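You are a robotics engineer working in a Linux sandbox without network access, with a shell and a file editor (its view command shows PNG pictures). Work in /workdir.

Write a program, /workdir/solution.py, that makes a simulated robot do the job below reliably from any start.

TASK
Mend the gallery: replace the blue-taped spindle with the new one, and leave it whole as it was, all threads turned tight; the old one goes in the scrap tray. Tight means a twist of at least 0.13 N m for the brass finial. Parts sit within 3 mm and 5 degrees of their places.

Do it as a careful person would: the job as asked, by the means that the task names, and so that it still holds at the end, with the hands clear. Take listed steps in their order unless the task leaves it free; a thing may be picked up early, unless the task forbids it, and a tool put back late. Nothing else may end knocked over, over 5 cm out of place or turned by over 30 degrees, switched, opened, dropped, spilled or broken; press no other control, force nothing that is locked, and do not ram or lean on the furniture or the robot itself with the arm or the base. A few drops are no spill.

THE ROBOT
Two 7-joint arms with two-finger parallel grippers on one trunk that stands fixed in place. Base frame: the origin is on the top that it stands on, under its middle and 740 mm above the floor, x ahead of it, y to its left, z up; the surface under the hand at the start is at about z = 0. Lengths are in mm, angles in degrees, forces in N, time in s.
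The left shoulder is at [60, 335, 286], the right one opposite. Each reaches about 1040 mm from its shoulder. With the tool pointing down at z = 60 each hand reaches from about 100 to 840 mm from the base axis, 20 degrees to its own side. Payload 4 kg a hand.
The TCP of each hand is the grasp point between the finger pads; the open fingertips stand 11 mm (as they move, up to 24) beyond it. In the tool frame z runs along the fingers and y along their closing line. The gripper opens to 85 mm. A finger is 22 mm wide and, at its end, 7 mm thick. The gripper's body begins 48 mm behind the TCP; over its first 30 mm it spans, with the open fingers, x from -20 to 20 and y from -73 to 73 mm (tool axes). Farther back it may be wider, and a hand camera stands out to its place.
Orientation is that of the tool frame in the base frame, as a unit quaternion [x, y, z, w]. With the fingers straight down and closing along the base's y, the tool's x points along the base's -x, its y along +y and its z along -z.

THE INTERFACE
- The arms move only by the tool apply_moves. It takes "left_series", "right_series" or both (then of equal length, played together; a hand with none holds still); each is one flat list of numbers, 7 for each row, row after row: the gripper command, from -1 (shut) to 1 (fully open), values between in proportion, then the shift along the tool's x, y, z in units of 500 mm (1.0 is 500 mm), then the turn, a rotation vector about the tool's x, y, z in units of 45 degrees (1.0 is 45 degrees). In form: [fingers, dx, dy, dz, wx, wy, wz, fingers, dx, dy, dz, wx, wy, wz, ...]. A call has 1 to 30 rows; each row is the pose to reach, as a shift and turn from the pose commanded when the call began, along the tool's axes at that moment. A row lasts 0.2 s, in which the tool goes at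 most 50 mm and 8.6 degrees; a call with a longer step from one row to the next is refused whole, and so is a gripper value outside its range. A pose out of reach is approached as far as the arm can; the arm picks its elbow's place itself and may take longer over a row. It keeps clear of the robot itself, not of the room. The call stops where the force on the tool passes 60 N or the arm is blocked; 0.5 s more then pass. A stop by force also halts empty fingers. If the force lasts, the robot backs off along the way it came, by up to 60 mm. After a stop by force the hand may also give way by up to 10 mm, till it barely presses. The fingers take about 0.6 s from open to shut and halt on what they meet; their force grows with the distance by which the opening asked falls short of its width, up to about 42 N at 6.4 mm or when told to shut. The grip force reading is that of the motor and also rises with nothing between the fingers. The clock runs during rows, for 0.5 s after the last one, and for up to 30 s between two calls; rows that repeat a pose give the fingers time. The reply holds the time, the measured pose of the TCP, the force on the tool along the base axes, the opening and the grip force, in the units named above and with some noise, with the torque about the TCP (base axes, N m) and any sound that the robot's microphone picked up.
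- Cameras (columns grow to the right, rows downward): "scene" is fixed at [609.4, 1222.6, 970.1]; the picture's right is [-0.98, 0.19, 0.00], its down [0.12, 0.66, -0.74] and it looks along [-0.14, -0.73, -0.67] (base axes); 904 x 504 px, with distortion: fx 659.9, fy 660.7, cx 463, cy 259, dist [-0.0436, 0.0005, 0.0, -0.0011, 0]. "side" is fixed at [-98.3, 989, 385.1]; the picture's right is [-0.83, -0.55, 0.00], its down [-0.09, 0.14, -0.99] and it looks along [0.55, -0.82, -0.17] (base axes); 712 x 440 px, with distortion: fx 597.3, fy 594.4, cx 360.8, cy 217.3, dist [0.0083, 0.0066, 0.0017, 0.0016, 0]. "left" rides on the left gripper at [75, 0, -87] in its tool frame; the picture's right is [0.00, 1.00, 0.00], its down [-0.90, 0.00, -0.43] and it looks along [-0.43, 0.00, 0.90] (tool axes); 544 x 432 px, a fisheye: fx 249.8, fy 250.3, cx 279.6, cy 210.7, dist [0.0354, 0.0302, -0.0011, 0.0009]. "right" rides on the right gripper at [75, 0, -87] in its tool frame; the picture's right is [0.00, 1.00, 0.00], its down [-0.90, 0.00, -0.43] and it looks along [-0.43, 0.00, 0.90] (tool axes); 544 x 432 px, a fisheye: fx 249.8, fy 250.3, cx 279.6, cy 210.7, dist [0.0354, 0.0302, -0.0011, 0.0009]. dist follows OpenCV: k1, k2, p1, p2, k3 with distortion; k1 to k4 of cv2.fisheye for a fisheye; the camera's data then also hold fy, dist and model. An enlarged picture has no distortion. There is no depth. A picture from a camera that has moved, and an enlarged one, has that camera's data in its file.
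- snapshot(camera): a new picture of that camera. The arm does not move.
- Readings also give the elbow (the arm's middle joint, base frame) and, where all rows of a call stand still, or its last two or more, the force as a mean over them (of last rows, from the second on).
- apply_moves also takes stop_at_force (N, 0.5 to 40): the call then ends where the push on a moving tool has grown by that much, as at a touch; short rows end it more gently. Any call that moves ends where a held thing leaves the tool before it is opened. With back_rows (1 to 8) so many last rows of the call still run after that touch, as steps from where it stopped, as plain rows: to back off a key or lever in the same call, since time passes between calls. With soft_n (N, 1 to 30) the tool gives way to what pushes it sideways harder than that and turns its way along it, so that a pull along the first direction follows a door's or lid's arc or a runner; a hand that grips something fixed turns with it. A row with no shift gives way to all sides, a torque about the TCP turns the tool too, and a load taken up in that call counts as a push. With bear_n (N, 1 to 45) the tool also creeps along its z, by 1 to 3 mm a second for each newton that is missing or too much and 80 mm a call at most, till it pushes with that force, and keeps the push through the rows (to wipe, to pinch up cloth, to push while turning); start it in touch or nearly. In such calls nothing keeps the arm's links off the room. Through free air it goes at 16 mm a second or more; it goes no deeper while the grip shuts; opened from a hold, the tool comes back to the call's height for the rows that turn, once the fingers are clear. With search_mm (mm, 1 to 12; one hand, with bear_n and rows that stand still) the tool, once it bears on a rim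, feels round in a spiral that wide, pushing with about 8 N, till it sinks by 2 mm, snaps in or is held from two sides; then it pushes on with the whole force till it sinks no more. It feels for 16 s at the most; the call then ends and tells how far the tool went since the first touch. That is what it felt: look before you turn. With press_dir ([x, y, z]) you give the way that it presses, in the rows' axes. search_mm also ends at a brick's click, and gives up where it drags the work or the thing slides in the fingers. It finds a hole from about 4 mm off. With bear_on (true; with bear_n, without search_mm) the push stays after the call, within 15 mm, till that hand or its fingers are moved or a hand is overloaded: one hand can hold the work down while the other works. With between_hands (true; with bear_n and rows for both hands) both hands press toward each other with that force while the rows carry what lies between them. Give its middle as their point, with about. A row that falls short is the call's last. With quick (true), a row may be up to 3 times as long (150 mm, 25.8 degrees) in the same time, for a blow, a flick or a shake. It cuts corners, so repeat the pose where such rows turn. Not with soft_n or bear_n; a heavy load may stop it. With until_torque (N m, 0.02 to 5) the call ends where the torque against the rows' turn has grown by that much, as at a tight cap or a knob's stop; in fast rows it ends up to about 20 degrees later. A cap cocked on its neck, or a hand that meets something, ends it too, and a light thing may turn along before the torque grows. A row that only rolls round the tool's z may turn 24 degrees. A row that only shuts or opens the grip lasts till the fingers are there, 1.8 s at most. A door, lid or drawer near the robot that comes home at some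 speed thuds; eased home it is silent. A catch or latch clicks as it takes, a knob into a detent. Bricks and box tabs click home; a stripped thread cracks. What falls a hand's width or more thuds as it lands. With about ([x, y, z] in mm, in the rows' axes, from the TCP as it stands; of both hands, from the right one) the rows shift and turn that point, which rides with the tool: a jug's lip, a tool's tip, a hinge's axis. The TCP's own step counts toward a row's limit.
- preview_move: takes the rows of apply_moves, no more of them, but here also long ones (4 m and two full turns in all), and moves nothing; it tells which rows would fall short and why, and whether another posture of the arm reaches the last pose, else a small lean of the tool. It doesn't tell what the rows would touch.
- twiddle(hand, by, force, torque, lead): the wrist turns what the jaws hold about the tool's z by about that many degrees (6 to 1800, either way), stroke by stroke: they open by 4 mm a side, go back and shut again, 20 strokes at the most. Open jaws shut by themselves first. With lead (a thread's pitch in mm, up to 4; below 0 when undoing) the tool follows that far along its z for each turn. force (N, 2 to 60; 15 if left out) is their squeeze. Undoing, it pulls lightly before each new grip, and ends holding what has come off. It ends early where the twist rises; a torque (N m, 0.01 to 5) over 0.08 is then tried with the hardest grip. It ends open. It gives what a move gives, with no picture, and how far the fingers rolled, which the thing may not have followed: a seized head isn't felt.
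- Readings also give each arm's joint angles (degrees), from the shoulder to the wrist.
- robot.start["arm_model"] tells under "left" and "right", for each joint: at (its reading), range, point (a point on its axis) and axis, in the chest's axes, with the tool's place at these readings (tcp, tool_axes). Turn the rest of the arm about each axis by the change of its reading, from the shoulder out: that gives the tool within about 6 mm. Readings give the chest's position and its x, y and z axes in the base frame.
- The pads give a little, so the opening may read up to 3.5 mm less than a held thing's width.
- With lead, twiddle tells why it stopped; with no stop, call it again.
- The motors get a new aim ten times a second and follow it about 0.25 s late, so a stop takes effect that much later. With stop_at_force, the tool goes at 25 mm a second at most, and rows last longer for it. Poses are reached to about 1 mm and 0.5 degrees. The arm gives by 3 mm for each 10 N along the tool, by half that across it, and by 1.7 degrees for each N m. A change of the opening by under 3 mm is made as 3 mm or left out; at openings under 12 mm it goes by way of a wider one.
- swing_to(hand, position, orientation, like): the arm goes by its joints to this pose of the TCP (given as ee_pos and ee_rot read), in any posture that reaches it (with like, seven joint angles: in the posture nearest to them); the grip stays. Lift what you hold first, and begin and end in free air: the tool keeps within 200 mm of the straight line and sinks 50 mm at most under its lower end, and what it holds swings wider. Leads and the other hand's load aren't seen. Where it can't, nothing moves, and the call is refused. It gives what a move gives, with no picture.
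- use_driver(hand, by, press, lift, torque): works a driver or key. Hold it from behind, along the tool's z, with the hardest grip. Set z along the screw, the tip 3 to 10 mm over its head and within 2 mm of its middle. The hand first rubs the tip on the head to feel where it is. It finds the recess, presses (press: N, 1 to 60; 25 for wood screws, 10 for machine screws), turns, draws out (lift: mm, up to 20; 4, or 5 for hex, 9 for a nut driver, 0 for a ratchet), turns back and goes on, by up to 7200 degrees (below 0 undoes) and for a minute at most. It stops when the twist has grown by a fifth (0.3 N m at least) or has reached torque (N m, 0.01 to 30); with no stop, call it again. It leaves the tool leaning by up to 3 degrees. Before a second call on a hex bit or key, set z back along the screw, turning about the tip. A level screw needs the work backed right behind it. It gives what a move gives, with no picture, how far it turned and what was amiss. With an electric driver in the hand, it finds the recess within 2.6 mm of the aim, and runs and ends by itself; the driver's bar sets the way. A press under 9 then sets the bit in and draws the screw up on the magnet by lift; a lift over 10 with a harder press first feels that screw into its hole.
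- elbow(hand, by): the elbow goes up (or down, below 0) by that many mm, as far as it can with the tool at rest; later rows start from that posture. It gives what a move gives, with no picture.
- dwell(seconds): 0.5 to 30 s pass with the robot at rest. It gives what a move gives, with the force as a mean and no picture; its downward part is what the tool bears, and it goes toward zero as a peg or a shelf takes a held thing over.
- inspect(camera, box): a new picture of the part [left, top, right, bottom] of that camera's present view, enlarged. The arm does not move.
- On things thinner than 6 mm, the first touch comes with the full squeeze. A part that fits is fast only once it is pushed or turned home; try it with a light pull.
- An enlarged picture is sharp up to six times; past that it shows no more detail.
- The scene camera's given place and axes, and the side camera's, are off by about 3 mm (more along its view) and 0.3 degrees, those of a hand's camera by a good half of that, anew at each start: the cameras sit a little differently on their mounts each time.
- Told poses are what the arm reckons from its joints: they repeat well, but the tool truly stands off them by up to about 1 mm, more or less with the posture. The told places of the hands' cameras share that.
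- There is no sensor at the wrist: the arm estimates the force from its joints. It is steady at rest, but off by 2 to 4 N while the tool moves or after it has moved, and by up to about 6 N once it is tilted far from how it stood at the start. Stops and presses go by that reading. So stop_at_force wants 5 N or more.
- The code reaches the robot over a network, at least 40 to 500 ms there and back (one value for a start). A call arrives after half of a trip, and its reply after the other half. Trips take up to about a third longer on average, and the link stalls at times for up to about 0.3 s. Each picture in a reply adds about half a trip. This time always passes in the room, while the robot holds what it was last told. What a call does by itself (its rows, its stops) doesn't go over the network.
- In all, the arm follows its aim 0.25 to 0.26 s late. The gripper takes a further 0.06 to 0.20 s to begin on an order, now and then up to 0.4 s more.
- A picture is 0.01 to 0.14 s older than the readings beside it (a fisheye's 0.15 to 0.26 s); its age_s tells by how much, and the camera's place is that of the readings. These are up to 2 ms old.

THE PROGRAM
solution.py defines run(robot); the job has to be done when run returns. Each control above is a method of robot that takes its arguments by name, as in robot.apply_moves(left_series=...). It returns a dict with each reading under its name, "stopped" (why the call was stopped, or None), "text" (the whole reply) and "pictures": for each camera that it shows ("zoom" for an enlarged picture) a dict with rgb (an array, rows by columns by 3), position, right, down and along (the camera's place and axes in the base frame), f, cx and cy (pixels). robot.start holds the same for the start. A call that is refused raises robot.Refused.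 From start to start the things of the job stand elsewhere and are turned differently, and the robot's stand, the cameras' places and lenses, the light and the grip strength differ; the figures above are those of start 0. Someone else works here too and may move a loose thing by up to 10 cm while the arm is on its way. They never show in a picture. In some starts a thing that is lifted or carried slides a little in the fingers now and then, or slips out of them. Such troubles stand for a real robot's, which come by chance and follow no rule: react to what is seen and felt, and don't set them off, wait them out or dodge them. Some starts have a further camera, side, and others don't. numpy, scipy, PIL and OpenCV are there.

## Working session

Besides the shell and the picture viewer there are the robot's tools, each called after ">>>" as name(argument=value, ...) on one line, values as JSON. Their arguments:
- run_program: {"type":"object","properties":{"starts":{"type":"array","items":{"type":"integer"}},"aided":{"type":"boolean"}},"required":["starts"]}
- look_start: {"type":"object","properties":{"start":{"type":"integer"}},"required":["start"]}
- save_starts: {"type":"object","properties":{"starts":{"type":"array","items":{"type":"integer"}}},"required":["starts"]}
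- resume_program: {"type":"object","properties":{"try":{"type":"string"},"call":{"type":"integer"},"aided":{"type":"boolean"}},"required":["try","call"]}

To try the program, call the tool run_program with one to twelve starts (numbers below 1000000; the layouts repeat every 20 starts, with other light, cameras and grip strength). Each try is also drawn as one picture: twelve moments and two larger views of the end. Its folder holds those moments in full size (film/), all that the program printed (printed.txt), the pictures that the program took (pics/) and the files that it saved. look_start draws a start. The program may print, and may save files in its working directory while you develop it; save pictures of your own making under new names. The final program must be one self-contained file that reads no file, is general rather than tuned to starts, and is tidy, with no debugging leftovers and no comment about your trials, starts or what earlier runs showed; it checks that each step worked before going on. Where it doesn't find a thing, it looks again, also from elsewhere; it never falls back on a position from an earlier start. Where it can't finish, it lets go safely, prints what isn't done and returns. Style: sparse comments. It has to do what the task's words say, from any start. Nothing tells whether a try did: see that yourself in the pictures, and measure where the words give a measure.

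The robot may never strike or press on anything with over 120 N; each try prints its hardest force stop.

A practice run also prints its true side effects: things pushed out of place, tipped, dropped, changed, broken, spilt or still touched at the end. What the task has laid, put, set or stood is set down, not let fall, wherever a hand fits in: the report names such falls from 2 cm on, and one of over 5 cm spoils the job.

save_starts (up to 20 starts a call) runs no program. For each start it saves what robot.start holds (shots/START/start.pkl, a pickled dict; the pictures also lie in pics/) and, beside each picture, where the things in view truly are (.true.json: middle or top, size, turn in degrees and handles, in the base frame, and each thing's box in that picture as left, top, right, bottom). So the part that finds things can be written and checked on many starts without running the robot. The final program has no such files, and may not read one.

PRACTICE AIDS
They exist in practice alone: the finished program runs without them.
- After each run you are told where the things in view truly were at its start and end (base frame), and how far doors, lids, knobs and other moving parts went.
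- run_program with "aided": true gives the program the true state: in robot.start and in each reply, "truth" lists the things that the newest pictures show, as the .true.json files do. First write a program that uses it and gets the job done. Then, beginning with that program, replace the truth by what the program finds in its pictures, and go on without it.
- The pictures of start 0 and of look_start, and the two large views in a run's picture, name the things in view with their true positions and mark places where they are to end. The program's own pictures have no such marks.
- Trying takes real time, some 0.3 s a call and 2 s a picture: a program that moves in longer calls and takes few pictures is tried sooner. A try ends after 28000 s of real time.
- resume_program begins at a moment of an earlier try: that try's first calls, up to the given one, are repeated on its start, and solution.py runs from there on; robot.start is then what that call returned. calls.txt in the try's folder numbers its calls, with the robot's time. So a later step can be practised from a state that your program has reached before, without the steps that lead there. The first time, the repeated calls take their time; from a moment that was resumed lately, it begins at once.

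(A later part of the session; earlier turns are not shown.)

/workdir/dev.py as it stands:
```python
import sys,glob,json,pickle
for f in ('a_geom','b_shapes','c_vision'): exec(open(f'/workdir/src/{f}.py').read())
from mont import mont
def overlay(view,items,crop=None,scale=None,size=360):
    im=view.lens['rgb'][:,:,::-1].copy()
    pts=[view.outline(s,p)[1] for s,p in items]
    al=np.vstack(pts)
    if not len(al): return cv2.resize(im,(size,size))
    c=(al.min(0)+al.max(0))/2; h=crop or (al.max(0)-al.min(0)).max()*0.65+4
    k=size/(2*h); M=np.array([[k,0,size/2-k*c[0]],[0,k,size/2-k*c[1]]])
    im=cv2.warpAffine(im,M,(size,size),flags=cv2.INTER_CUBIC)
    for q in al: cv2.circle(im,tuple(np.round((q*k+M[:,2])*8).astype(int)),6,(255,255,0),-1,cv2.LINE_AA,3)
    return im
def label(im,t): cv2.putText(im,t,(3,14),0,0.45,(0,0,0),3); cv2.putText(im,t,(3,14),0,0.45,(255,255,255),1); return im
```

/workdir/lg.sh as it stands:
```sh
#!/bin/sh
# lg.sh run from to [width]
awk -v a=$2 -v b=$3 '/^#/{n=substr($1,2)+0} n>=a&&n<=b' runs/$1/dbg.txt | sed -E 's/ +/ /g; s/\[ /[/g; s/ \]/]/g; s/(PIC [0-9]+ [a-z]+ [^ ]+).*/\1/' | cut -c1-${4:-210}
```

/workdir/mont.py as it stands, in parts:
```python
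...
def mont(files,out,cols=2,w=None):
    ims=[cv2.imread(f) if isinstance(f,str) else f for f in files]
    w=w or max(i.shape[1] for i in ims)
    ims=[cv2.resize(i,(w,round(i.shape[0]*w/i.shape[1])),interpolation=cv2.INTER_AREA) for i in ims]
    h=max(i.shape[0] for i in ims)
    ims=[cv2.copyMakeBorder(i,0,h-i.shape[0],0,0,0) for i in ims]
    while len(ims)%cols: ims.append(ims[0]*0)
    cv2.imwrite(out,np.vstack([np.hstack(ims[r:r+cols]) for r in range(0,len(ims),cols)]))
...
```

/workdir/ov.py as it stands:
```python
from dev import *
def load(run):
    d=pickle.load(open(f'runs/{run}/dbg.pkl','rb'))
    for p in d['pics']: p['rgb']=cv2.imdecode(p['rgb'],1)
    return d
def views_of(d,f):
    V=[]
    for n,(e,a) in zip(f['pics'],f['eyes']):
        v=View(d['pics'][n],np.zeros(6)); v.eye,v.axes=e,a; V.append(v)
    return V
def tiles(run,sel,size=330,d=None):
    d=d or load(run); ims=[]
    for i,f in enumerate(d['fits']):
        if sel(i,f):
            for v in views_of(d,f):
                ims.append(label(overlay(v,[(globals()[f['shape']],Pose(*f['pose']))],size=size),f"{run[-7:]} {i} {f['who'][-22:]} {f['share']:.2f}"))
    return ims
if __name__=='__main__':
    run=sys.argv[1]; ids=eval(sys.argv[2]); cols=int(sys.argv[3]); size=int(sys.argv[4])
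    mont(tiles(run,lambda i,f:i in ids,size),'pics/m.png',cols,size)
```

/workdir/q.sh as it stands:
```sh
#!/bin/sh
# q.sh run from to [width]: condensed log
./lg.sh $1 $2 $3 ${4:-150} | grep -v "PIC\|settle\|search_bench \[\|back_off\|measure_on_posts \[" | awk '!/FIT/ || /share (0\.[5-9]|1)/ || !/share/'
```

>>> run_program(starts=[20018,21001,22002,23004,24006,25012,26015,27016,28019,29008,30005,31010])

```text
start 20018: the program ran to its end; ended at 812 s after 386 calls; force stops 0; side effects: none; picture: runs/045_start20018/film.png
truly, at the start (base frame, mm): spindle middle [416.0, 290.0, 76.0], turned -180.0 degrees; spindle middle [372.0, 290.0, 76.0], turned -180.0 degrees; spindle middle [565.0, 276.0, 67.0], turned -172.0 degrees; spindle middle [284.0, 290.0, 76.0], turned -180.0 degrees; top rail middle [350.0, 290.0, 128.0], turned 180.0 degrees; brass finial middle [462.0, 290.0, 155.0], turned -180.0 degrees; brass finial middle [238.0, 290.0, 155.0], turned -180.0 degrees; blue-taped spindle middle [328.0, 290.0, 76.0], turned -180.0 degrees; scrap tray top [683.0, 224.0, 4.0], turned -177.0 degrees; broad diamond middle [375.0, -22.0, 10.0], turned -86.0 degrees; broad diamond middle [470.0, 25.0, 10.0], turned -83.0 degrees; broad diamond middle [280.0, 25.0, 10.0], turned -96.0 degrees; broad diamond middle [470.0, -70.0, 10.0], turned -99.0 degrees; broad diamond middle [280.0, -70.0, 10.0], turned -82.0 degrees; parquetry leaflet middle [639.0, -90.0, 133.0], turned -90.0 degrees; gallery base middle [350.0, 290.0, 77.0], turned -180.0 degrees
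truly, at the end (base frame, mm): spindle middle [417.0, 289.0, 76.0], turned -180.0 degrees; spindle middle [373.0, 289.0, 76.0], turned -180.0 degrees; spindle middle [329.0, 289.0, 76.0], turned -172.0 degrees; spindle middle [285.0, 289.0, 76.0], turned -180.0 degrees; top rail middle [351.0, 289.0, 128.0], turned -180.0 degrees; brass finial middle [290.0, 231.0, 13.0], turned -77.0 degrees; brass finial middle [315.0, 190.0, 20.0], turned 175.0 degrees; blue-taped spindle middle [681.0, 226.0, 12.0], turned 4.0 degrees; scrap tray top [683.0, 224.0, 4.0], turned -177.0 degrees; gallery base middle [351.0, 289.0, 77.0], turned -180.0 degrees; spindle block middle [565.0, 276.0, 11.0], turned -172.0 degrees; ten-sided frame middle [335.0, -250.0, 12.0], turned -90.0 degrees; slim diamond middle [375.0, -478.0, 10.0], turned -86.0 degrees; slim diamond middle [470.0, -430.0, 10.0], turned -99.0 degrees
FAILED bring far finial | the far finial slipped out of the fingers | t 557.2 #246
FAILED measure_on_post far finial | the far finial is not where it should be | t 566.0 #252
FAILED bring far finial | the far finial lies out of reach | t 590.0 #265
FAILED measure_on_post far finial | the far finial is not where it should be | t 599.0 #271
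FAILED bring far finial | the far finial lies out of reach | t 616.7 #282
FAILED measure_on_post far finial | the far finial is not where it should be | t 633.8 #290
FAILED bring far finial | the far finial lies out of reach | t 651.2 #301
FAILED measure_on_post far finial | the far finial is not where it should be | t 668.2 #309
FAILED bring far finial | the far finial lies out of reach | t 685.6 #320
FAILED measure_on_post far finial | the far finial is not where it should be | t 702.5 #328
FAILED bring far finial | the far finial lies out of reach | t 721.1 #339
FAILED measure_on_post far finial | the far finial is not where it should be | t 738.6 #347
FAILED bring far finial | the far finial lies out of reach | t 756.5 #358
FAILED measure_on_post far finial | the far finial is not where it should be | t 773.4 #366
FAILED bring far finial | the far finial lies out of reach | t 791.1 #377
FAILED measure_on_post far finial | the far finial is not where it should be | t 808.2 #385
Stopped: the far finial is not where it should be. Not done: put on the far finial, tighten the far finial, put on the near finial, tighten the near finial, leave the old spindle in the tray, leave the gallery whole

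start 21001: the program ran to its end; ended at 944 s after 357 calls; force stops 0; side effects: none; picture: runs/045_start21001/film.png
truly, at the start (base frame, mm): spindle middle [416.0, 290.0, 76.0], turned -180.0 degrees; spindle middle [372.0, 290.0, 76.0], turned -180.0 degrees; spindle middle [483.0, 214.0, 67.0], turned -159.0 degrees; spindle middle [284.0, 290.0, 76.0], turned -180.0 degrees; top rail middle [350.0, 290.0, 128.0], turned 180.0 degrees; brass finial middle [462.0, 290.0, 155.0], turned -180.0 degrees; brass finial middle [238.0, 290.0, 155.0], turned -180.0 degrees; blue-taped spindle middle [328.0, 290.0, 76.0], turned -180.0 degrees; scrap tray top [666.0, 295.0, 4.0], turned 177.0 degrees; broad diamond middle [470.0, 25.0, 10.0], turned -83.0 degrees; spindle block middle [483.0, 214.0, 11.0], turned -159.0 degrees; broad diamond middle [375.0, -22.0, 10.0], turned -86.0 degrees; parquetry leaflet middle [639.0, -90.0, 133.0], turned -90.0 degrees; broad diamond middle [470.0, -70.0, 10.0], turned -99.0 degrees; broad diamond middle [280.0, 25.0, 10.0], turned -96.0 degrees; gallery base middle [350.0, 290.0, 77.0], turned -180.0 degrees
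truly, at the end (base frame, mm): spindle middle [415.0, 290.0, 76.0], turned -180.0 degrees; spindle middle [371.0, 290.0, 76.0], turned -180.0 degrees; spindle middle [327.0, 289.0, 76.0], turned -160.0 degrees; spindle middle [283.0, 289.0, 76.0], turned -179.0 degrees; top rail middle [349.0, 289.0, 128.0], turned -180.0 degrees; brass finial middle [461.0, 290.0, 155.0], turned -125.0 degrees; brass finial middle [237.0, 289.0, 155.0], turned -130.0 degrees; blue-taped spindle middle [664.0, 298.0, 12.0], turned -3.0 degrees; scrap tray top [666.0, 295.0, 4.0], turned 177.0 degrees; gallery base middle [349.0, 290.0, 77.0], turned -180.0 degrees; spindle block middle [483.0, 214.0, 11.0], turned -159.0 degrees; ten-sided frame middle [335.0, -250.0, 12.0], turned -90.0 degrees; slim diamond middle [375.0, -478.0, 10.0], turned -86.0 degrees; slim diamond middle [470.0, -430.0, 10.0], turned -99.0 degrees; scrap tray middle [666.0, 295.0, 18.0], turned 177.0 degrees

start 22002: the program ran to its end; ended at 976 s after 352 calls; force stops 0; side effects: none; picture: runs/045_start22002/film.png
truly, at the start (base frame, mm): spindle middle [366.0, 440.0, 76.0], turned -180.0 degrees; spindle middle [322.0, 440.0, 76.0], turned -180.0 degrees; spindle middle [399.0, 353.0, 67.0], turned 148.0 degrees; spindle middle [234.0, 440.0, 76.0], turned -180.0 degrees; top rail middle [300.0, 440.0, 128.0], turned 180.0 degrees; brass finial middle [412.0, 440.0, 155.0], turned -180.0 degrees; brass finial middle [188.0, 440.0, 155.0], turned -180.0 degrees; blue-taped spindle middle [278.0, 440.0, 76.0], turned -180.0 degrees; scrap tray top [619.0, 380.0, 4.0], turned -176.0 degrees; parquetry leaflet middle [589.0, 60.0, 133.0], turned -90.0 degrees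; broad diamond middle [420.0, 80.0, 10.0], turned -99.0 degrees; broad diamond middle [325.0, 128.0, 10.0], turned -86.0 degrees; broad diamond middle [420.0, 175.0, 10.0], turned -83.0 degrees; broad diamond middle [230.0, 80.0, 10.0], turned -82.0 degrees; ten-sided frame middle [285.0, -100.0, 12.0], turned -90.0 degrees; gallery base middle [300.0, 440.0, 77.0], turned -180.0 degrees
truly, at the end (base frame, mm): spindle middle [367.0, 441.0, 76.0], turned 179.0 degrees; spindle middle [323.0, 441.0, 76.0], turned 179.0 degrees; spindle middle [279.0, 440.0, 76.0], turned 147.0 degrees; spindle middle [235.0, 440.0, 76.0], turned 179.0 degrees; top rail middle [301.0, 440.0, 128.0], turned -180.0 degrees; brass finial middle [413.0, 441.0, 155.0], turned -121.0 degrees; brass finial middle [189.0, 440.0, 155.0], turned -134.0 degrees; blue-taped spindle middle [614.0, 381.0, 12.0], turned 5.0 degrees; scrap tray top [620.0, 380.0, 4.0], turned -176.0 degrees; spindle block middle [399.0, 353.0, 11.0], turned 148.0 degrees; gallery base middle [301.0, 440.0, 77.0], turned -180.0 degrees; broad diamond middle [420.0, 175.0, 10.0], turned -83.0 degrees; slim diamond middle [325.0, -328.0, 10.0], turned -86.0 degrees; broad diamond middle [325.0, 128.0, 10.0], turned -86.0 degrees; broad diamond middle [230.0, 175.0, 10.0], turned -96.0 degrees; slim diamond middle [420.0, -280.0, 10.0], turned -99.0 degrees

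start 23004: the program ran to its end; ended at 914 s after 368 calls; force stops 0; side effects: none; picture: runs/045_start23004/film.png
truly, at the start (base frame, mm): spindle middle [416.0, 290.0, 76.0], turned -180.0 degrees; spindle middle [372.0, 290.0, 76.0], turned -180.0 degrees; spindle middle [552.0, 270.0, 67.0], turned 168.0 degrees; spindle middle [284.0, 290.0, 76.0], turned -180.0 degrees; top rail middle [350.0, 290.0, 128.0], turned 180.0 degrees; brass finial middle [462.0, 290.0, 155.0], turned -180.0 degrees; brass finial middle [238.0, 290.0, 155.0], turned -180.0 degrees; blue-taped spindle middle [328.0, 290.0, 76.0], turned -180.0 degrees; scrap tray top [663.0, 225.0, 4.0], turned -180.0 degrees; broad diamond middle [375.0, -22.0, 10.0], turned -86.0 degrees; broad diamond middle [280.0, 25.0, 10.0], turned -96.0 degrees; broad diamond middle [470.0, 25.0, 10.0], turned -83.0 degrees; broad diamond middle [280.0, -70.0, 10.0], turned -82.0 degrees; broad diamond middle [470.0, -70.0, 10.0], turned -99.0 degrees; parquetry leaflet middle [639.0, -90.0, 133.0], turned -90.0 degrees; gallery base middle [350.0, 290.0, 77.0], turned -180.0 degrees
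truly, at the end (base frame, mm): spindle middle [417.0, 290.0, 76.0], turned 180.0 degrees; spindle middle [373.0, 290.0, 76.0], turned 180.0 degrees; spindle middle [329.0, 289.0, 76.0], turned 167.0 degrees; spindle middle [285.0, 290.0, 76.0], turned 179.0 degrees; top rail middle [351.0, 289.0, 128.0], turned 180.0 degrees; brass finial middle [463.0, 289.0, 155.0], turned -129.0 degrees; brass finial middle [239.0, 290.0, 155.0], turned -130.0 degrees; blue-taped spindle middle [659.0, 227.0, 12.0], turned 0.0 degrees; scrap tray top [663.0, 225.0, 4.0], turned -180.0 degrees; gallery base middle [351.0, 290.0, 77.0], turned 180.0 degrees; spindle block middle [552.0, 270.0, 11.0], turned 168.0 degrees; ten-sided frame middle [335.0, -250.0, 12.0], turned -90.0 degrees; slim diamond middle [375.0, -478.0, 10.0], turned -86.0 degrees; slim diamond middle [470.0, -430.0, 10.0], turned -99.0 degrees; scrap tray middle [663.0, 225.0, 18.0], turned -180.0 degrees

start 24006: the program ran to its end; ended at 1129 s after 459 calls; force stops 0; side effects: none; picture: runs/045_start24006/film.png
truly, at the start (base frame, mm): spindle middle [416.0, 290.0, 76.0], turned -180.0 degrees; spindle middle [372.0, 290.0, 76.0], turned -180.0 degrees; spindle middle [543.0, 353.0, 67.0], turned 176.0 degrees; spindle middle [284.0, 290.0, 76.0], turned -180.0 degrees; top rail middle [350.0, 290.0, 128.0], turned 180.0 degrees; brass finial middle [462.0, 290.0, 155.0], turned -180.0 degrees; brass finial middle [238.0, 290.0, 155.0], turned -180.0 degrees; blue-taped spindle middle [328.0, 290.0, 76.0], turned -180.0 degrees; scrap tray top [664.0, 249.0, 4.0], turned -171.0 degrees; broad diamond middle [375.0, -22.0, 10.0], turned -86.0 degrees; broad diamond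 middle [280.0, 25.0, 10.0], turned -96.0 degrees; broad diamond middle [470.0, 25.0, 10.0], turned -83.0 degrees; broad diamond middle [280.0, -70.0, 10.0], turned -82.0 degrees; broad diamond middle [470.0, -70.0, 10.0], turned -99.0 degrees; spindle block middle [543.0, 353.0, 11.0], turned 176.0 degrees; parquetry leaflet middle [639.0, -90.0, 133.0], turned -90.0 degrees
truly, at the end (base frame, mm): spindle middle [415.0, 290.0, 76.0], turned 179.0 degrees; spindle middle [371.0, 290.0, 76.0], turned 180.0 degrees; spindle middle [327.0, 289.0, 76.0], turned 166.0 degrees; spindle middle [283.0, 290.0, 76.0], turned -179.0 degrees; top rail middle [349.0, 289.0, 128.0], turned -180.0 degrees; brass finial middle [461.0, 291.0, 155.0], turned -126.0 degrees; brass finial middle [237.0, 289.0, 155.0], turned -133.0 degrees; blue-taped spindle middle [668.0, 251.0, 12.0], turned 10.0 degrees; scrap tray top [665.0, 249.0, 4.0], turned -171.0 degrees; gallery base middle [349.0, 290.0, 77.0], turned -180.0 degrees; spindle block middle [543.0, 353.0, 11.0], turned 176.0 degrees; ten-sided frame middle [335.0, -250.0, 12.0], turned -90.0 degrees; slim diamond middle [375.0, -478.0, 10.0], turned -86.0 degrees; slim diamond middle [470.0, -430.0, 10.0], turned -99.0 degrees; scrap tray middle [665.0, 249.0, 18.0], turned -171.0 degrees
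FAILED bring rail | the rail slipped out of the fingers | t 533.5 #224
FAILED see_rail_home rail | the rail is not where it should be | t 545.1 #230
FAILED bring rail | the rail is the wrong way up | t 594.8 #255
FAILED see_rail_home rail | the rail is not where it should be | t 666.8 #287

start 25012: the program ran to its end; ended at 897 s after 351 calls; force stops 0; side effects: none; picture: runs/045_start25012/film.png
truly, at the start (base frame, mm): spindle middle [416.0, 290.0, 76.0], turned -180.0 degrees; spindle middle [372.0, 290.0, 76.0], turned -180.0 degrees; spindle middle [550.0, 336.0, 67.0], turned -176.0 degrees; spindle middle [284.0, 290.0, 76.0], turned -180.0 degrees; top rail middle [350.0, 290.0, 128.0], turned 180.0 degrees; brass finial middle [462.0, 290.0, 155.0], turned -180.0 degrees; brass finial middle [238.0, 290.0, 155.0], turned -180.0 degrees; blue-taped spindle middle [328.0, 290.0, 76.0], turned -180.0 degrees; scrap tray top [658.0, 245.0, 4.0], turned -177.0 degrees; broad diamond middle [375.0, -22.0, 10.0], turned -86.0 degrees; broad diamond middle [280.0, 25.0, 10.0], turned -96.0 degrees; broad diamond middle [470.0, 25.0, 10.0], turned -83.0 degrees; broad diamond middle [280.0, -70.0, 10.0], turned -82.0 degrees; broad diamond middle [470.0, -70.0, 10.0], turned -99.0 degrees; parquetry leaflet middle [639.0, -90.0, 133.0], turned -90.0 degrees; gallery base middle [350.0, 290.0, 77.0], turned -180.0 degrees
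truly, at the end (base frame, mm): spindle middle [415.0, 289.0, 76.0], turned 179.0 degrees; spindle middle [371.0, 289.0, 76.0], turned 179.0 degrees; spindle middle [327.0, 289.0, 76.0], turned -176.0 degrees; spindle middle [283.0, 289.0, 76.0], turned -179.0 degrees; top rail middle [349.0, 289.0, 128.0], turned 180.0 degrees; brass finial middle [461.0, 289.0, 155.0], turned -127.0 degrees; brass finial middle [237.0, 290.0, 155.0], turned -129.0 degrees; blue-taped spindle middle [653.0, 248.0, 12.0], turned 2.0 degrees; scrap tray top [659.0, 245.0, 4.0], turned -178.0 degrees; gallery base middle [349.0, 290.0, 77.0], turned 180.0 degrees; spindle block middle [550.0, 336.0, 11.0], turned -176.0 degrees; ten-sided frame middle [335.0, -250.0, 12.0], turned -90.0 degrees; slim diamond middle [375.0, -478.0, 10.0], turned -86.0 degrees; slim diamond middle [470.0, -430.0, 10.0], turned -99.0 degrees; scrap tray middle [659.0, 245.0, 18.0], turned -178.0 degrees

start 26015: the program ran to its end; ended at 1845 s after 747 calls; force stops 0; side effects: none; picture: runs/045_start26015/film.png
truly, at the start (base frame, mm): spindle middle [416.0, 290.0, 76.0], turned -180.0 degrees; spindle middle [372.0, 290.0, 76.0], turned -180.0 degrees; spindle middle [497.0, 206.0, 67.0], turned -178.0 degrees; spindle middle [284.0, 290.0, 76.0], turned -180.0 degrees; top rail middle [350.0, 290.0, 128.0], turned 180.0 degrees; brass finial middle [462.0, 290.0, 155.0], turned -180.0 degrees; brass finial middle [238.0, 290.0, 155.0], turned -180.0 degrees; blue-taped spindle middle [328.0, 290.0, 76.0], turned -180.0 degrees; scrap tray top [671.0, 282.0, 4.0], turned 172.0 degrees; broad diamond middle [375.0, -22.0, 10.0], turned -86.0 degrees; broad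 diamond middle [280.0, 25.0, 10.0], turned -96.0 degrees; broad diamond middle [470.0, 25.0, 10.0], turned -83.0 degrees; broad diamond middle [280.0, -70.0, 10.0], turned -82.0 degrees; broad diamond middle [470.0, -70.0, 10.0], turned -99.0 degrees; spindle block middle [497.0, 206.0, 11.0], turned -178.0 degrees; gallery base middle [350.0, 290.0, 77.0], turned -180.0 degrees
truly, at the end (base frame, mm): spindle middle [416.0, 291.0, 76.0], turned -180.0 degrees; spindle middle [372.0, 290.0, 76.0], turned -179.0 degrees; spindle middle [329.0, 290.0, 76.0], turned -175.0 degrees; spindle middle [284.0, 289.0, 76.0], turned -179.0 degrees; top rail middle [351.0, 290.0, 128.0], turned -180.0 degrees; brass finial middle [463.0, 291.0, 155.0], turned -126.0 degrees; brass finial middle [467.0, 200.0, 19.0], turned -67.0 degrees; blue-taped spindle middle [670.0, 286.0, 12.0], turned -7.0 degrees; scrap tray top [671.0, 282.0, 4.0], turned 172.0 degrees; gallery base middle [351.0, 290.0, 77.0], turned -180.0 degrees; spindle block middle [505.0, 207.0, 11.0], turned -176.0 degrees; ten-sided frame middle [335.0, -250.0, 12.0], turned -90.0 degrees; slim diamond middle [375.0, -478.0, 10.0], turned -86.0 degrees; slim diamond middle [470.0, -430.0, 10.0], turned -99.0 degrees; scrap tray middle [671.0, 282.0, 18.0], turned 172.0 degrees
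FAILED bring near finial | the near finial slipped out of the fingers | t 351.1 #117
FAILED bring near finial | the near finial was not found | t 888.4 #343
FAILED measure_on_post near finial | the near finial is not where it should be | t 899.1 #349
FAILED bring near finial | the near finial was not found | t 1054.7 #413
FAILED measure_on_post near finial | the near finial is not where it should be | t 1065.3 #419
FAILED bring near finial | the near finial was not found | t 1208.8 #479
FAILED measure_on_post near finial | the near finial is not where it should be | t 1219.4 #485
FAILED bring near finial | something is in the way to the near finial | t 1264.8 #502
FAILED measure_on_post near finial | the near finial is not where it should be | t 1275.6 #508
FAILED bring near finial | the near finial was not found | t 1427.6 #570
FAILED measure_on_post near finial | the near finial is not where it should be | t 1438.3 #576
FAILED bring near finial | the near finial was not found | t 1587.3 #638
FAILED measure_on_post near finial | the near finial is not where it should be | t 1597.9 #644
FAILED bring near finial | something is in the way to the near finial | t 1742.8 #703
FAILED measure_on_post near finial | the near finial is not where it should be | t 1753.3 #709
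FAILED bring near finial | something is in the way to the near finial | t 1825.3 #738
FAILED measure_on_post near finial | the near finial is not where it should be | t 1841.0 #746
Stopped: the near finial is not where it should be. Not done: put on the near finial, tighten the near finial, leave the old spindle in the tray, leave the gallery whole

start 27016: the program ran to its end; ended at 937 s after 356 calls; force stops 0; side effects: none; picture: runs/045_start27016/film.png
truly, at the start (base frame, mm): spindle middle [416.0, 290.0, 76.0], turned -180.0 degrees; spindle middle [372.0, 290.0, 76.0], turned -180.0 degrees; spindle middle [548.0, 264.0, 67.0], turned 178.0 degrees; spindle middle [284.0, 290.0, 76.0], turned -180.0 degrees; top rail middle [350.0, 290.0, 128.0], turned 180.0 degrees; brass finial middle [462.0, 290.0, 155.0], turned -180.0 degrees; brass finial middle [238.0, 290.0, 155.0], turned -180.0 degrees; blue-taped spindle middle [328.0, 290.0, 76.0], turned -180.0 degrees; scrap tray top [674.0, 283.0, 4.0], turned 175.0 degrees; broad diamond middle [375.0, -22.0, 10.0], turned -86.0 degrees; broad diamond middle [280.0, 25.0, 10.0], turned -96.0 degrees; broad diamond middle [470.0, 25.0, 10.0], turned -83.0 degrees; gallery base middle [350.0, 290.0, 77.0], turned -180.0 degrees; broad diamond middle [280.0, -70.0, 10.0], turned -82.0 degrees; broad diamond middle [470.0, -70.0, 10.0], turned -99.0 degrees; parquetry leaflet middle [639.0, -90.0, 133.0], turned -90.0 degrees
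truly, at the end (base frame, mm): spindle middle [417.0, 290.0, 76.0], turned -180.0 degrees; spindle middle [373.0, 290.0, 76.0], turned -179.0 degrees; spindle middle [329.0, 289.0, 76.0], turned 178.0 degrees; spindle middle [285.0, 289.0, 76.0], turned -179.0 degrees; top rail middle [351.0, 290.0, 128.0], turned -180.0 degrees; brass finial middle [463.0, 291.0, 155.0], turned -127.0 degrees; brass finial middle [239.0, 289.0, 155.0], turned -127.0 degrees; blue-taped spindle middle [674.0, 283.0, 12.0], turned -5.0 degrees; scrap tray top [674.0, 282.0, 4.0], turned 175.0 degrees; gallery base middle [351.0, 290.0, 77.0], turned -180.0 degrees; spindle block middle [548.0, 264.0, 11.0], turned 178.0 degrees; ten-sided frame middle [335.0, -250.0, 12.0], turned -90.0 degrees; slim diamond middle [375.0, -478.0, 10.0], turned -86.0 degrees; slim diamond middle [470.0, -430.0, 10.0], turned -99.0 degrees; scrap tray middle [674.0, 282.0, 18.0], turned 175.0 degrees

start 28019: the program ran to its end; ended at 950 s after 372 calls; force stops 0; side effects: none; picture: runs/045_start28019/film.png
truly, at the start (base frame, mm): spindle middle [416.0, 290.0, 76.0], turned -180.0 degrees; spindle middle [372.0, 290.0, 76.0], turned -180.0 degrees; spindle middle [482.0, 216.0, 67.0], turned -177.0 degrees; spindle middle [284.0, 290.0, 76.0], turned -180.0 degrees; top rail middle [350.0, 290.0, 128.0], turned 180.0 degrees; brass finial middle [462.0, 290.0, 155.0], turned -180.0 degrees; brass finial middle [238.0, 290.0, 155.0], turned -180.0 degrees; blue-taped spindle middle [328.0, 290.0, 76.0], turned -180.0 degrees; scrap tray top [678.0, 251.0, 4.0], turned -179.0 degrees; gallery base middle [350.0, 290.0, 77.0], turned -180.0 degrees; broad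 diamond middle [375.0, -22.0, 10.0], turned -86.0 degrees; broad diamond middle [470.0, 25.0, 10.0], turned -83.0 degrees; broad diamond middle [280.0, 25.0, 10.0], turned -96.0 degrees; broad diamond middle [470.0, -70.0, 10.0], turned -99.0 degrees; broad diamond middle [280.0, -70.0, 10.0], turned -82.0 degrees; parquetry leaflet middle [639.0, -90.0, 133.0], turned -90.0 degrees
truly, at the end (base frame, mm): spindle middle [417.0, 290.0, 76.0], turned -180.0 degrees; spindle middle [373.0, 290.0, 76.0], turned -179.0 degrees; spindle middle [329.0, 290.0, 76.0], turned -177.0 degrees; spindle middle [285.0, 289.0, 76.0], turned -178.0 degrees; top rail middle [351.0, 290.0, 128.0], turned -180.0 degrees; brass finial middle [463.0, 291.0, 155.0], turned -132.0 degrees; brass finial middle [239.0, 289.0, 155.0], turned -139.0 degrees; blue-taped spindle middle [675.0, 253.0, 12.0], turned 1.0 degrees; scrap tray top [678.0, 251.0, 4.0], turned -179.0 degrees; gallery base middle [351.0, 290.0, 77.0], turned -180.0 degrees; spindle block middle [482.0, 216.0, 11.0], turned -177.0 degrees; ten-sided frame middle [335.0, -250.0, 12.0], turned -90.0 degrees; slim diamond middle [375.0, -478.0, 10.0], turned -86.0 degrees; slim diamond middle [470.0, -430.0, 10.0], turned -99.0 degrees; scrap tray middle [678.0, 251.0, 18.0], turned -179.0 degrees

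start 29008: the program ran to its end; ended at 1034 s after 363 calls; force stops 0; side effects: none; picture: runs/045_start29008/film.png
truly, at the start (base frame, mm): spindle middle [366.0, 290.0, 76.0], turned -180.0 degrees; spindle middle [322.0, 290.0, 76.0], turned -180.0 degrees; spindle middle [504.0, 334.0, 67.0], turned -171.0 degrees; spindle middle [234.0, 290.0, 76.0], turned -180.0 degrees; top rail middle [300.0, 290.0, 128.0], turned 180.0 degrees; brass finial middle [412.0, 290.0, 155.0], turned -180.0 degrees; brass finial middle [188.0, 290.0, 155.0], turned -180.0 degrees; blue-taped spindle middle [278.0, 290.0, 76.0], turned -180.0 degrees; scrap tray top [616.0, 227.0, 4.0], turned 178.0 degrees; broad diamond middle [420.0, 25.0, 10.0], turned -83.0 degrees; broad diamond middle [325.0, -22.0, 10.0], turned -86.0 degrees; broad diamond middle [420.0, -70.0, 10.0], turned -99.0 degrees; parquetry leaflet middle [589.0, -90.0, 133.0], turned -90.0 degrees; broad diamond middle [230.0, 25.0, 10.0], turned -96.0 degrees; broad diamond middle [230.0, -70.0, 10.0], turned -82.0 degrees; spindle block middle [504.0, 334.0, 11.0], turned -171.0 degrees
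truly, at the end (base frame, mm): spindle middle [367.0, 290.0, 76.0], turned -180.0 degrees; spindle middle [323.0, 290.0, 76.0], turned -179.0 degrees; spindle middle [279.0, 290.0, 76.0], turned -169.0 degrees; spindle middle [235.0, 290.0, 76.0], turned -180.0 degrees; top rail middle [301.0, 290.0, 128.0], turned -180.0 degrees; brass finial middle [413.0, 291.0, 155.0], turned -127.0 degrees; brass finial middle [189.0, 290.0, 155.0], turned -152.0 degrees; blue-taped spindle middle [614.0, 229.0, 12.0], turned -2.0 degrees; scrap tray top [616.0, 227.0, 4.0], turned 178.0 degrees; gallery base middle [301.0, 290.0, 77.0], turned -180.0 degrees; spindle block middle [504.0, 334.0, 11.0], turned -171.0 degrees; ten-sided frame middle [285.0, -250.0, 12.0], turned -90.0 degrees; scrap tray middle [616.0, 227.0, 18.0], turned 178.0 degrees; slim diamond middle [420.0, -430.0, 10.0], turned -99.0 degrees; slim diamond middle [325.0, -478.0, 10.0], turned -86.0 degrees

start 30005: the program ran to its end; ended at 973 s after 380 calls; force stops 0; side effects: none; picture: runs/045_start30005/film.png
truly, at the start (base frame, mm): spindle middle [366.0, 290.0, 76.0], turned -180.0 degrees; spindle middle [322.0, 290.0, 76.0], turned -180.0 degrees; spindle middle [511.0, 226.0, 67.0], turned 168.0 degrees; spindle middle [234.0, 290.0, 76.0], turned -180.0 degrees; top rail middle [300.0, 290.0, 128.0], turned 180.0 degrees; brass finial middle [412.0, 290.0, 155.0], turned -180.0 degrees; brass finial middle [188.0, 290.0, 155.0], turned -180.0 degrees; blue-taped spindle middle [278.0, 290.0, 76.0], turned -180.0 degrees; scrap tray top [621.0, 266.0, 4.0], turned -178.0 degrees; broad diamond middle [420.0, 25.0, 10.0], turned -83.0 degrees; broad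 diamond middle [325.0, -22.0, 10.0], turned -86.0 degrees; broad diamond middle [420.0, -70.0, 10.0], turned -99.0 degrees; broad diamond middle [230.0, 25.0, 10.0], turned -96.0 degrees; parquetry leaflet middle [589.0, -90.0, 133.0], turned -90.0 degrees; broad diamond middle [230.0, -70.0, 10.0], turned -82.0 degrees; spindle block middle [511.0, 226.0, 11.0], turned 168.0 degrees
truly, at the end (base frame, mm): spindle middle [365.0, 290.0, 76.0], turned -179.0 degrees; spindle middle [321.0, 290.0, 76.0], turned -179.0 degrees; spindle middle [277.0, 290.0, 76.0], turned 167.0 degrees; spindle middle [233.0, 290.0, 76.0], turned -179.0 degrees; top rail middle [298.0, 290.0, 128.0], turned -180.0 degrees; brass finial middle [411.0, 291.0, 155.0], turned -126.0 degrees; brass finial middle [187.0, 290.0, 155.0], turned -155.0 degrees; blue-taped spindle middle [619.0, 269.0, 12.0], turned 1.0 degrees; scrap tray top [621.0, 266.0, 4.0], turned -178.0 degrees; gallery base middle [299.0, 290.0, 77.0], turned -180.0 degrees; spindle block middle [511.0, 226.0, 11.0], turned 168.0 degrees; ten-sided frame middle [285.0, -250.0, 12.0], turned -90.0 degrees; scrap tray middle [621.0, 266.0, 18.0], turned -178.0 degrees; slim diamond middle [420.0, -430.0, 10.0], turned -99.0 degrees; slim diamond middle [325.0, -478.0, 10.0], turned -86.0 degrees

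start 31010: the program ran to its end; ended at 1015 s after 356 calls; force stops 0; side effects: none; picture: runs/045_start31010/film.png
truly, at the start (base frame, mm): spindle middle [416.0, 290.0, 76.0], turned -180.0 degrees; spindle middle [372.0, 290.0, 76.0], turned -180.0 degrees; spindle middle [525.0, 217.0, 67.0], turned 170.0 degrees; spindle middle [284.0, 290.0, 76.0], turned -180.0 degrees; top rail middle [350.0, 290.0, 128.0], turned 180.0 degrees; brass finial middle [462.0, 290.0, 155.0], turned -180.0 degrees; brass finial middle [238.0, 290.0, 155.0], turned -180.0 degrees; blue-taped spindle middle [328.0, 290.0, 76.0], turned -180.0 degrees; scrap tray top [683.0, 277.0, 4.0], turned -177.0 degrees; broad diamond middle [375.0, -22.0, 10.0], turned -86.0 degrees; broad diamond middle [470.0, 25.0, 10.0], turned -83.0 degrees; broad diamond middle [280.0, 25.0, 10.0], turned -96.0 degrees; broad diamond middle [470.0, -70.0, 10.0], turned -99.0 degrees; broad diamond middle [280.0, -70.0, 10.0], turned -82.0 degrees; parquetry leaflet middle [639.0, -90.0, 133.0], turned -90.0 degrees; spindle block middle [525.0, 217.0, 11.0], turned 170.0 degrees
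truly, at the end (base frame, mm): spindle middle [415.0, 291.0, 76.0], turned 179.0 degrees; spindle middle [371.0, 290.0, 76.0], turned 180.0 degrees; spindle middle [328.0, 290.0, 76.0], turned 169.0 degrees; spindle middle [284.0, 289.0, 76.0], turned -180.0 degrees; top rail middle [350.0, 290.0, 128.0], turned -180.0 degrees; brass finial middle [461.0, 291.0, 155.0], turned -130.0 degrees; brass finial middle [237.0, 289.0, 155.0], turned -128.0 degrees; blue-taped spindle middle [679.0, 280.0, 12.0], turned 4.0 degrees; scrap tray top [683.0, 277.0, 4.0], turned -177.0 degrees; gallery base middle [349.0, 290.0, 77.0], turned -180.0 degrees; spindle block middle [525.0, 217.0, 11.0], turned 170.0 degrees; ten-sided frame middle [335.0, -250.0, 12.0], turned -90.0 degrees; slim diamond middle [375.0, -478.0, 10.0], turned -86.0 degrees; slim diamond middle [470.0, -430.0, 10.0], turned -99.0 degrees; scrap tray middle [683.0, 277.0, 18.0], turned -177.0 degrees
```

```bash
cd /workdir; grep -h "THREAD" runs/045_*/dbg.txt | awk '{printf "%s/%s/%s ", $5,$7,$10}'; echo; grep -h "SEATED" runs/045_*/dbg.txt | awk '{printf "%s:%s(%s) ", $2,$4,$5}'; echo; ./q.sh 045_start20018 240 266 170 | sed -E 's/ j \[[^]]*\]//' | cut -c1-170; python3 - <<'E'
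from ov import *
ims=[]
d=load('045_start20018'); P=[p for p in d['pics'] if 252<p['call']<266]
print([(p['call'],p['who']) for p in P])
ims+=[label(cv2.resize(p['rgb'][:,:,::-1].copy(),(400,340)),str(p['call'])) for p in (P[0],P[-3],P[-2])]
d=load('045_start26015'); P=[p for p in d['pics'] if 485<p['call']<502]
print([(p['call'],p['who']) for p in P])
ims+=[label(cv2.resize(p['rgb'][:,:,::-1].copy(),(400,340)),str(p['call'])) for p in (P[0],P[-3],P[-2])]
mont(ims,'pics/m.png',3,400)
E
```

```text
False/0.73/-0.53 False/0.75/-1.50 False/0.72/-0.09 False/0.76/-0.42 False/0.74/-0.07 False/0.78/-0.39 False/0.77/-0.14 False/0.79/-0.63 False/0.73/-0.53 False/0.73/-0.14 False/0.75/-0.05 False/0.74/0.92 False/0.78/-0.52 False/0.75/-1.11 False/0.74/-0.44 False/0.77/-0.41 False/0.79/-0.89 False/0.64/-1.04 False/0.74/0.17 False/0.62/-2.64 False/0.66/-1.36 False/0.61/-0.66 False/0.48/1.34 False/0.67/-0.90 False/0.64/-1.54 False/0.78/-0.74 False/0.82/0.11 
new:-0.30(1) new:-0.10(1) far:-0.00(1) near:-0.40(1) new:-0.30(1) far:-0.82(1) near:-0.59(1) new:0.10(1) far:-0.50(1) near:-0.50(2) new:-0.41(2) far:-0.39(1) near:-0.41(1) new:0.10(1) far:-0.10(1) near:-0.50(1) new:-0.50(1) far:1.61(1) new:0.10(1) far:-0.10(1) near:0.32(1) new:-0.10(1) far:-0.40(1) near:-0.09(2) new:-0.30(1) far:-0.20(1) near:-0.20(1) new:-0.76(1) far:-0.70(2) near:-0.80(1) new:0.19(1) far:-0.10(1) near:0.52(1) 
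#241 553.4 pick_up/take/grip [384.7 188.9 33.3] e [0. -0.6 0.4] yaw -89.9 [-0.1 7.8] F [0.3, 0.0, 2.0] Mz 0.15 w 25.2 24.9 
 FIT 132 pick_up/take FINIAL [385.5 190.88 0.] d [0.81 0.42 0.] rot [0. 0. 0.] share 0.80
#243 PREVIEW every row is in reach
#244 554.9 place_finial/raise_over [385.3 189.2 177.7] e [0. 0. 0.] yaw -89.9 [0.2 7.7] F [0.6, -0.5, -0.5] Mz -0.01 w 0.0 20.5 stopped in row 4 (
FAILED bring far finial | the far finial slipped out of the fingers | t 557.2 #246
#247 559.0 measure_on_post [462.6 289.4 217.] e [0.1 0.6 0.] yaw -86.7 [0.2 -0.1] F [0.9, -1.2, 0.0] Mz 0.11 w 85.2 0.1 
#249 563.8 measure_on_post [462.7 289.3 217.5] e [0.2 0.5 0.5] yaw 73.4 [0.1 0.1] F [0.1, 0.0, 0.0] Mz 0.03 w 85.2 0.1 
FAILED measure_on_post far finial | the far finial is not where it should be | t 566.0 #252
#253 567.5 straighten/swing [462.3 288.6 350.4] e [-0.2 -0.2 0.4] yaw 73.3 [0.1 0.1] F [0.7, -0.3, 0.1] Mz -0.05 w 85.2 0.2 
#254 SWING 571.6 [6.3, 2.6, 7.9, 94.8, -0.5, 82.7, 1.6] None
 FIT 136 search_bench/pose_at_rest FINIAL [272.49 220.23 11.] d [-0.14 -0.06 0.] rot [0. -0. -0.07] share 0.98
 FIT 137 search_bench/pose_at_rest FINIAL [269.87 229.12 11.] d [0.48 -0.3 0.] rot [-0. 0. 0.04] share 0.59
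 FIT 138 search_bench/pose_at_rest FINIAL [272.48 220.26 11.] d [1.32 -4.93 0.] rot [0. 0. 9.94] share 0.97
 FIT 139 search_bench/pose_at_rest FINIAL [282.59 211.06 11.] d [0.05 -0.2 0.] rot [-0. 0. 0.19] share 0.56
 FIT 140 search_bench/pose_at_rest FINIAL [269.22 233.7 11.] d [0.14 -0.05 0.] rot [0. -0. 0.37] share 0.57
 FIT 141 search_bench/pose_at_rest FINIAL [272.49 220.19 11.] d [-3. 3.62 0.] rot [0. -0. -10.07] share 0.98
 FIT 142 search_bench/pose_at_rest FINIAL [272.95 220.77 9.21] d [0.46 0.54 -1.79] rot [-4.9 -5.96 -0.67] share 0.99
 FIT 143 search_bench/pose_at_rest FINIAL [270.09 229.4 9.52] d [0.23 0.28 -1.48] rot [-3.27 -5.43 -0.96] share 0.58
 FIT 144 search_bench/pose_at_rest FINIAL [272.95 220.77 9.22] d [0.47 0.51 -1.78] rot [-4.95 -5.98 -0.67] share 0.99
 FIT 145 search_bench/pose_at_rest FINIAL [282.69 210.9 11.23] d [0.1 -0.16 0.23] rot [2.17 4.7 0.7] share 0.57
 FIT 146 search_bench/pose_at_rest FINIAL [269.38 234.08 9.91] d [0.16 0.38 -1.09] rot [-0.03 -2.44 -0.79] share 0.56
 FIT 147 search_bench/pose_at_rest FINIAL [272.95 220.76 9.27] d [0.47 0.57 -1.73] rot [-4.97 -5.97 -0.65] share 1.00
FAILED bring far finial | the far finial lies out of reach | t 590.0 #265
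#266 591.9 measure_on_post [463.8 289.1 216.8] e [1.3 0.3 -0.2] yaw 73.5 [-0.1 0.1] F [-1.0, -0.4, -0.2] Mz 0.06 w 85.2 0.0 
[(256, 'search_bench'), (258, 'search_bench'), (260, 'search_bench'), (262, 'search_bench'), (263, 'search_bench')]
[(489, 'search_bench'), (491, 'search_bench'), (493, 'search_bench'), (495, 'search_bench'), (496, 'search_bench')]
```

View /workdir/pics/m.png

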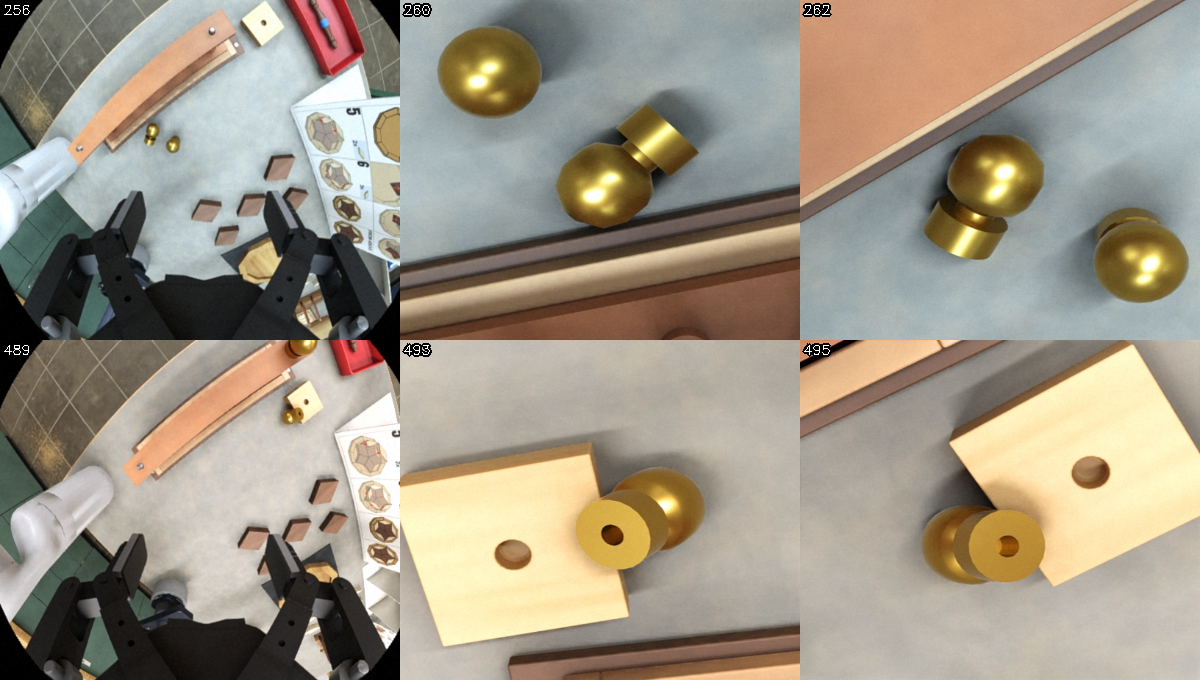

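```bash
cd /workdir; cat src/a_geom.py | sed -n '1,200p' | grep -v '^$'; sed -n '/def mean(self/,/^class Part/p' src/c_vision.py | grep -v '^$'
```

```text
"""Replace the blue-taped spindle of the gallery, with the left arm and its camera."""
import math
from collections import namedtuple
from contextlib import suppress
from itertools import combinations, product
import cv2
import numpy as np
from scipy.optimize import least_squares
from scipy.spatial.transform import Rotation
X, Y, UP = np.eye(3)
Pose = namedtuple('Pose', 'p R')
class Trouble(Exception):
    """A step did not work."""
def vec(*values):
    return np.array(values, float)
def grid(xs, ys, zs=(0,)):
    return np.array(list(product(xs, ys, zs)), float)
def unit(v):
    return v / (np.linalg.norm(v, axis=-1, keepdims=True) + 1e-12)
def spin(rotvec):
    return Rotation.from_rotvec(rotvec, degrees=True).as_matrix()
def rotvec(R):
    return Rotation.from_matrix(R).as_rotvec(degrees=True)
def azimuth(v):
    return math.degrees(math.atan2(v[1], v[0]))
def at_height(p, z):
    return vec(p[0], p[1], z)
def apart(a, b):
    """Distance on the level."""
    return np.linalg.norm((a - b)[..., :2], axis=-1)
def nearest_turn(angle, to, period=360):
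    return to + (angle - to + period / 2) % period - period / 2
def upright(p, yaw=0.0):
    return Pose(np.array(p, float), spin(UP * yaw))
def place(pose, points):
    return pose.p + points @ pose.R.T
def compose(a, b):
    return Pose(a.p + a.R @ b.p, a.R @ b.R)
def inverse(a):
    return Pose(-a.R.T @ a.p, a.R.T)
def down(yaw, lean=0.0):
    """Tool pointing down, its camera toward `yaw`, its body leaning that way by `lean`."""
    return spin(UP * yaw) @ np.diag([1.0, -1.0, -1.0]) @ spin(-Y * lean)
def heading(R):
    q = Rotation.from_matrix(R @ down(0).T).as_quat()
    return math.degrees(2 * math.atan2(q[2], q[3]))
    def mean(self, image, radius):
        disc = self.disc(radius).astype(np.float32)
        return cv2.filter2D(image, -1, disc / disc.sum())
    def peaks(self, score, least, spacing=20):
        score = cv2.GaussianBlur(score, (0, 0), 1.0)
        tops = (score >= cv2.dilate(score, self.disc(spacing))) & (score > least)
        return list(self.points[tops][np.argsort(-score[tops])])
    def balls(self, mask, least):
        return self.peaks(1.5 * self.mean(mask, 13) - 1.5 * self.mean(mask, 26), least)
    def bars(self, mask, length, width, least, where):
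        """Middles and directions of bars that stand out from what is round them."""
        run = np.arange(-(length // 4) - 8, length // 4 + 9) * self.STEP
        offsets = grid(run, run).reshape(len(run), len(run), 3)
        yaws, scores = np.arange(0, 180, 600 / length), []
        for yaw in yaws:
            beyond = (np.abs(offsets @ spin(UP * yaw))[..., :2] - (length / 2, width / 2)).max(-1)
            inner, outer = beyond < 0, (beyond > 2) & (beyond < 12)
            scores.append(cv2.filter2D(mask, -1, inner / inner.sum() - outer / outer.sum()))
        best = np.argmax(scores, 0)
        return [(p, yaws[self.at(best, p)]) for p in self.peaks(np.max(scores, 0) * where, least, length / 3)]
    def blobs(self, mask, close):
        mask = cv2.morphologyEx((mask > 0.5).astype(np.uint8), cv2.MORPH_CLOSE, self.disc(close))
        count, labels = cv2.connectedComponents(mask)
        return sorted((self.points[labels == k] for k in range(1, count)), key=len, reverse=True)
PLAN = Plan()
LEVEL = (4, 4, 0, 0, 0, 0)
def frame_between(near, far):
    return upright(at_height((near + far) / 2, 0), azimuth(far - near))
def gallery_in(view, colours):
    balls = []
    for spot in PLAN.balls(PLAN.lay(view, colours.mask(view, 'brass'), RAIL_TOP + BALL[2]), 0.3)[:6]:
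        pose, share = fit([view], FINIAL, upright(at_height(spot, RAIL_TOP)), LEVEL, 8)
        balls.append((pose.p, share))
    pairs = [(s + t, a, b) for a, s in balls for b, t in balls
             if a[0] < b[0] and abs(apart(a, b) - 2 * POST_X) < 8 and min(s, t) > 0.45]
    return frame_between(*max(pairs, key=lambda pair: pair[0])[1:]) if pairs else None
def tray_in(view, colours):
    for points in PLAN.blobs(PLAN.lay(view, colours.mask(view, 'tray'), 35), 4)[:2]:
        centre, size, angle = cv2.minAreaRect(points[:, :2].astype(np.float32))
        if 158 < max(size) < 190 and 90 < min(size) < 120:
            return upright(vec(*centre, 0), angle + 90 * (size[0] < size[1]))
    return None
def standing_spindles(views, colours, foot):
    """Places where a slim upright thing of the spindles' wood shows in all the views."""
    scores = []
    for view in views:
        wood = colours.mask(view, 'spindle')
        column = np.mean([PLAN.lay(view, wood, foot + z) for z in range(12, 100, 12)], 0)
        scores.append(1.5 * PLAN.mean(column, 4) - 1.2 * PLAN.mean(column, 20))
    return PLAN.peaks(np.mean(scores, 0).astype(np.float32), 0.3)
def clearance_in(views, colours):
    """For each place on the plan, the distance to the nearest spot not seen as bare bench."""
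    bare = cv2.medianBlur(colours.over_bare_bench(views, PLAN.points).astype(np.uint8), 5)
    return cv2.distanceTransform(bare, cv2.DIST_L2, 5) * PLAN.STEP
def laid_out(views, mask_of, z):
    return np.mean([PLAN.lay(view, mask_of(view), z) for view in views], 0)
def bars_in(views, colours, length, width, least, where):
    """Bars that show by hiding the bench or by their wood."""
    found = []
    for mask_of in (lambda view: 1 - colours.bare(view), colours.wood):
        bars = PLAN.bars(laid_out(views, mask_of, 8) ** 2, length, width, least, where)[:2]
        found += [(p, yaw) for p, yaw in bars if all(apart(p, known) > 8 for known, _ in found)]
    return found
# ---------------------------------------------------------------- loose parts
def lying(middle, along, yaw, height, rise=0.0):
    """A turned part on its side, its top toward `yaw`, with the point `along` its axis over `middle`."""
    R = spin(UP * yaw) @ spin(Y * (90 - rise))
    return Pose(at_height(middle - along * R[:, 2], height), R)
def pose_at_rest(views, shape, guesses):
    """The best of the likeliest guesses, unless the part plainly fits better propped otherwise. As from `fit`."""
    swept = sorted((sweep(views, shape, guess, 14) for guess in guesses), key=lambda found: -found[1])
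    fits = [fit(views, shape, pose, (5, 5, 0, 0, 0, 10), 3) for pose, _ in swept[:6]]
    best = max(fits, key=lambda found: found[1])
    propped = max((fit(views, shape, pose, (5, 5, 5, 8, 8, 5), 4) for pose, _ in fits), key=lambda found: found[1])
    return propped if propped[1] > best[1] + 0.12 else best
def pinch(point, above, yaw, lean, tips=25.0):
    """The grip on a point that is so far `above` its support, with the fingertips just clear of that."""
    R = down(yaw, lean)
    height = -tips * R[2, 2] + 11 * abs(R[2, 0])
    return Pose(point + R[:, 2] * (height - above) / R[2, 2], R)
def around_ball(ball, yaw, lean, depth=7.0):
    R = down(yaw, lean)
    return Pose(ball - depth * R[:, 2], R)
class Part:
```

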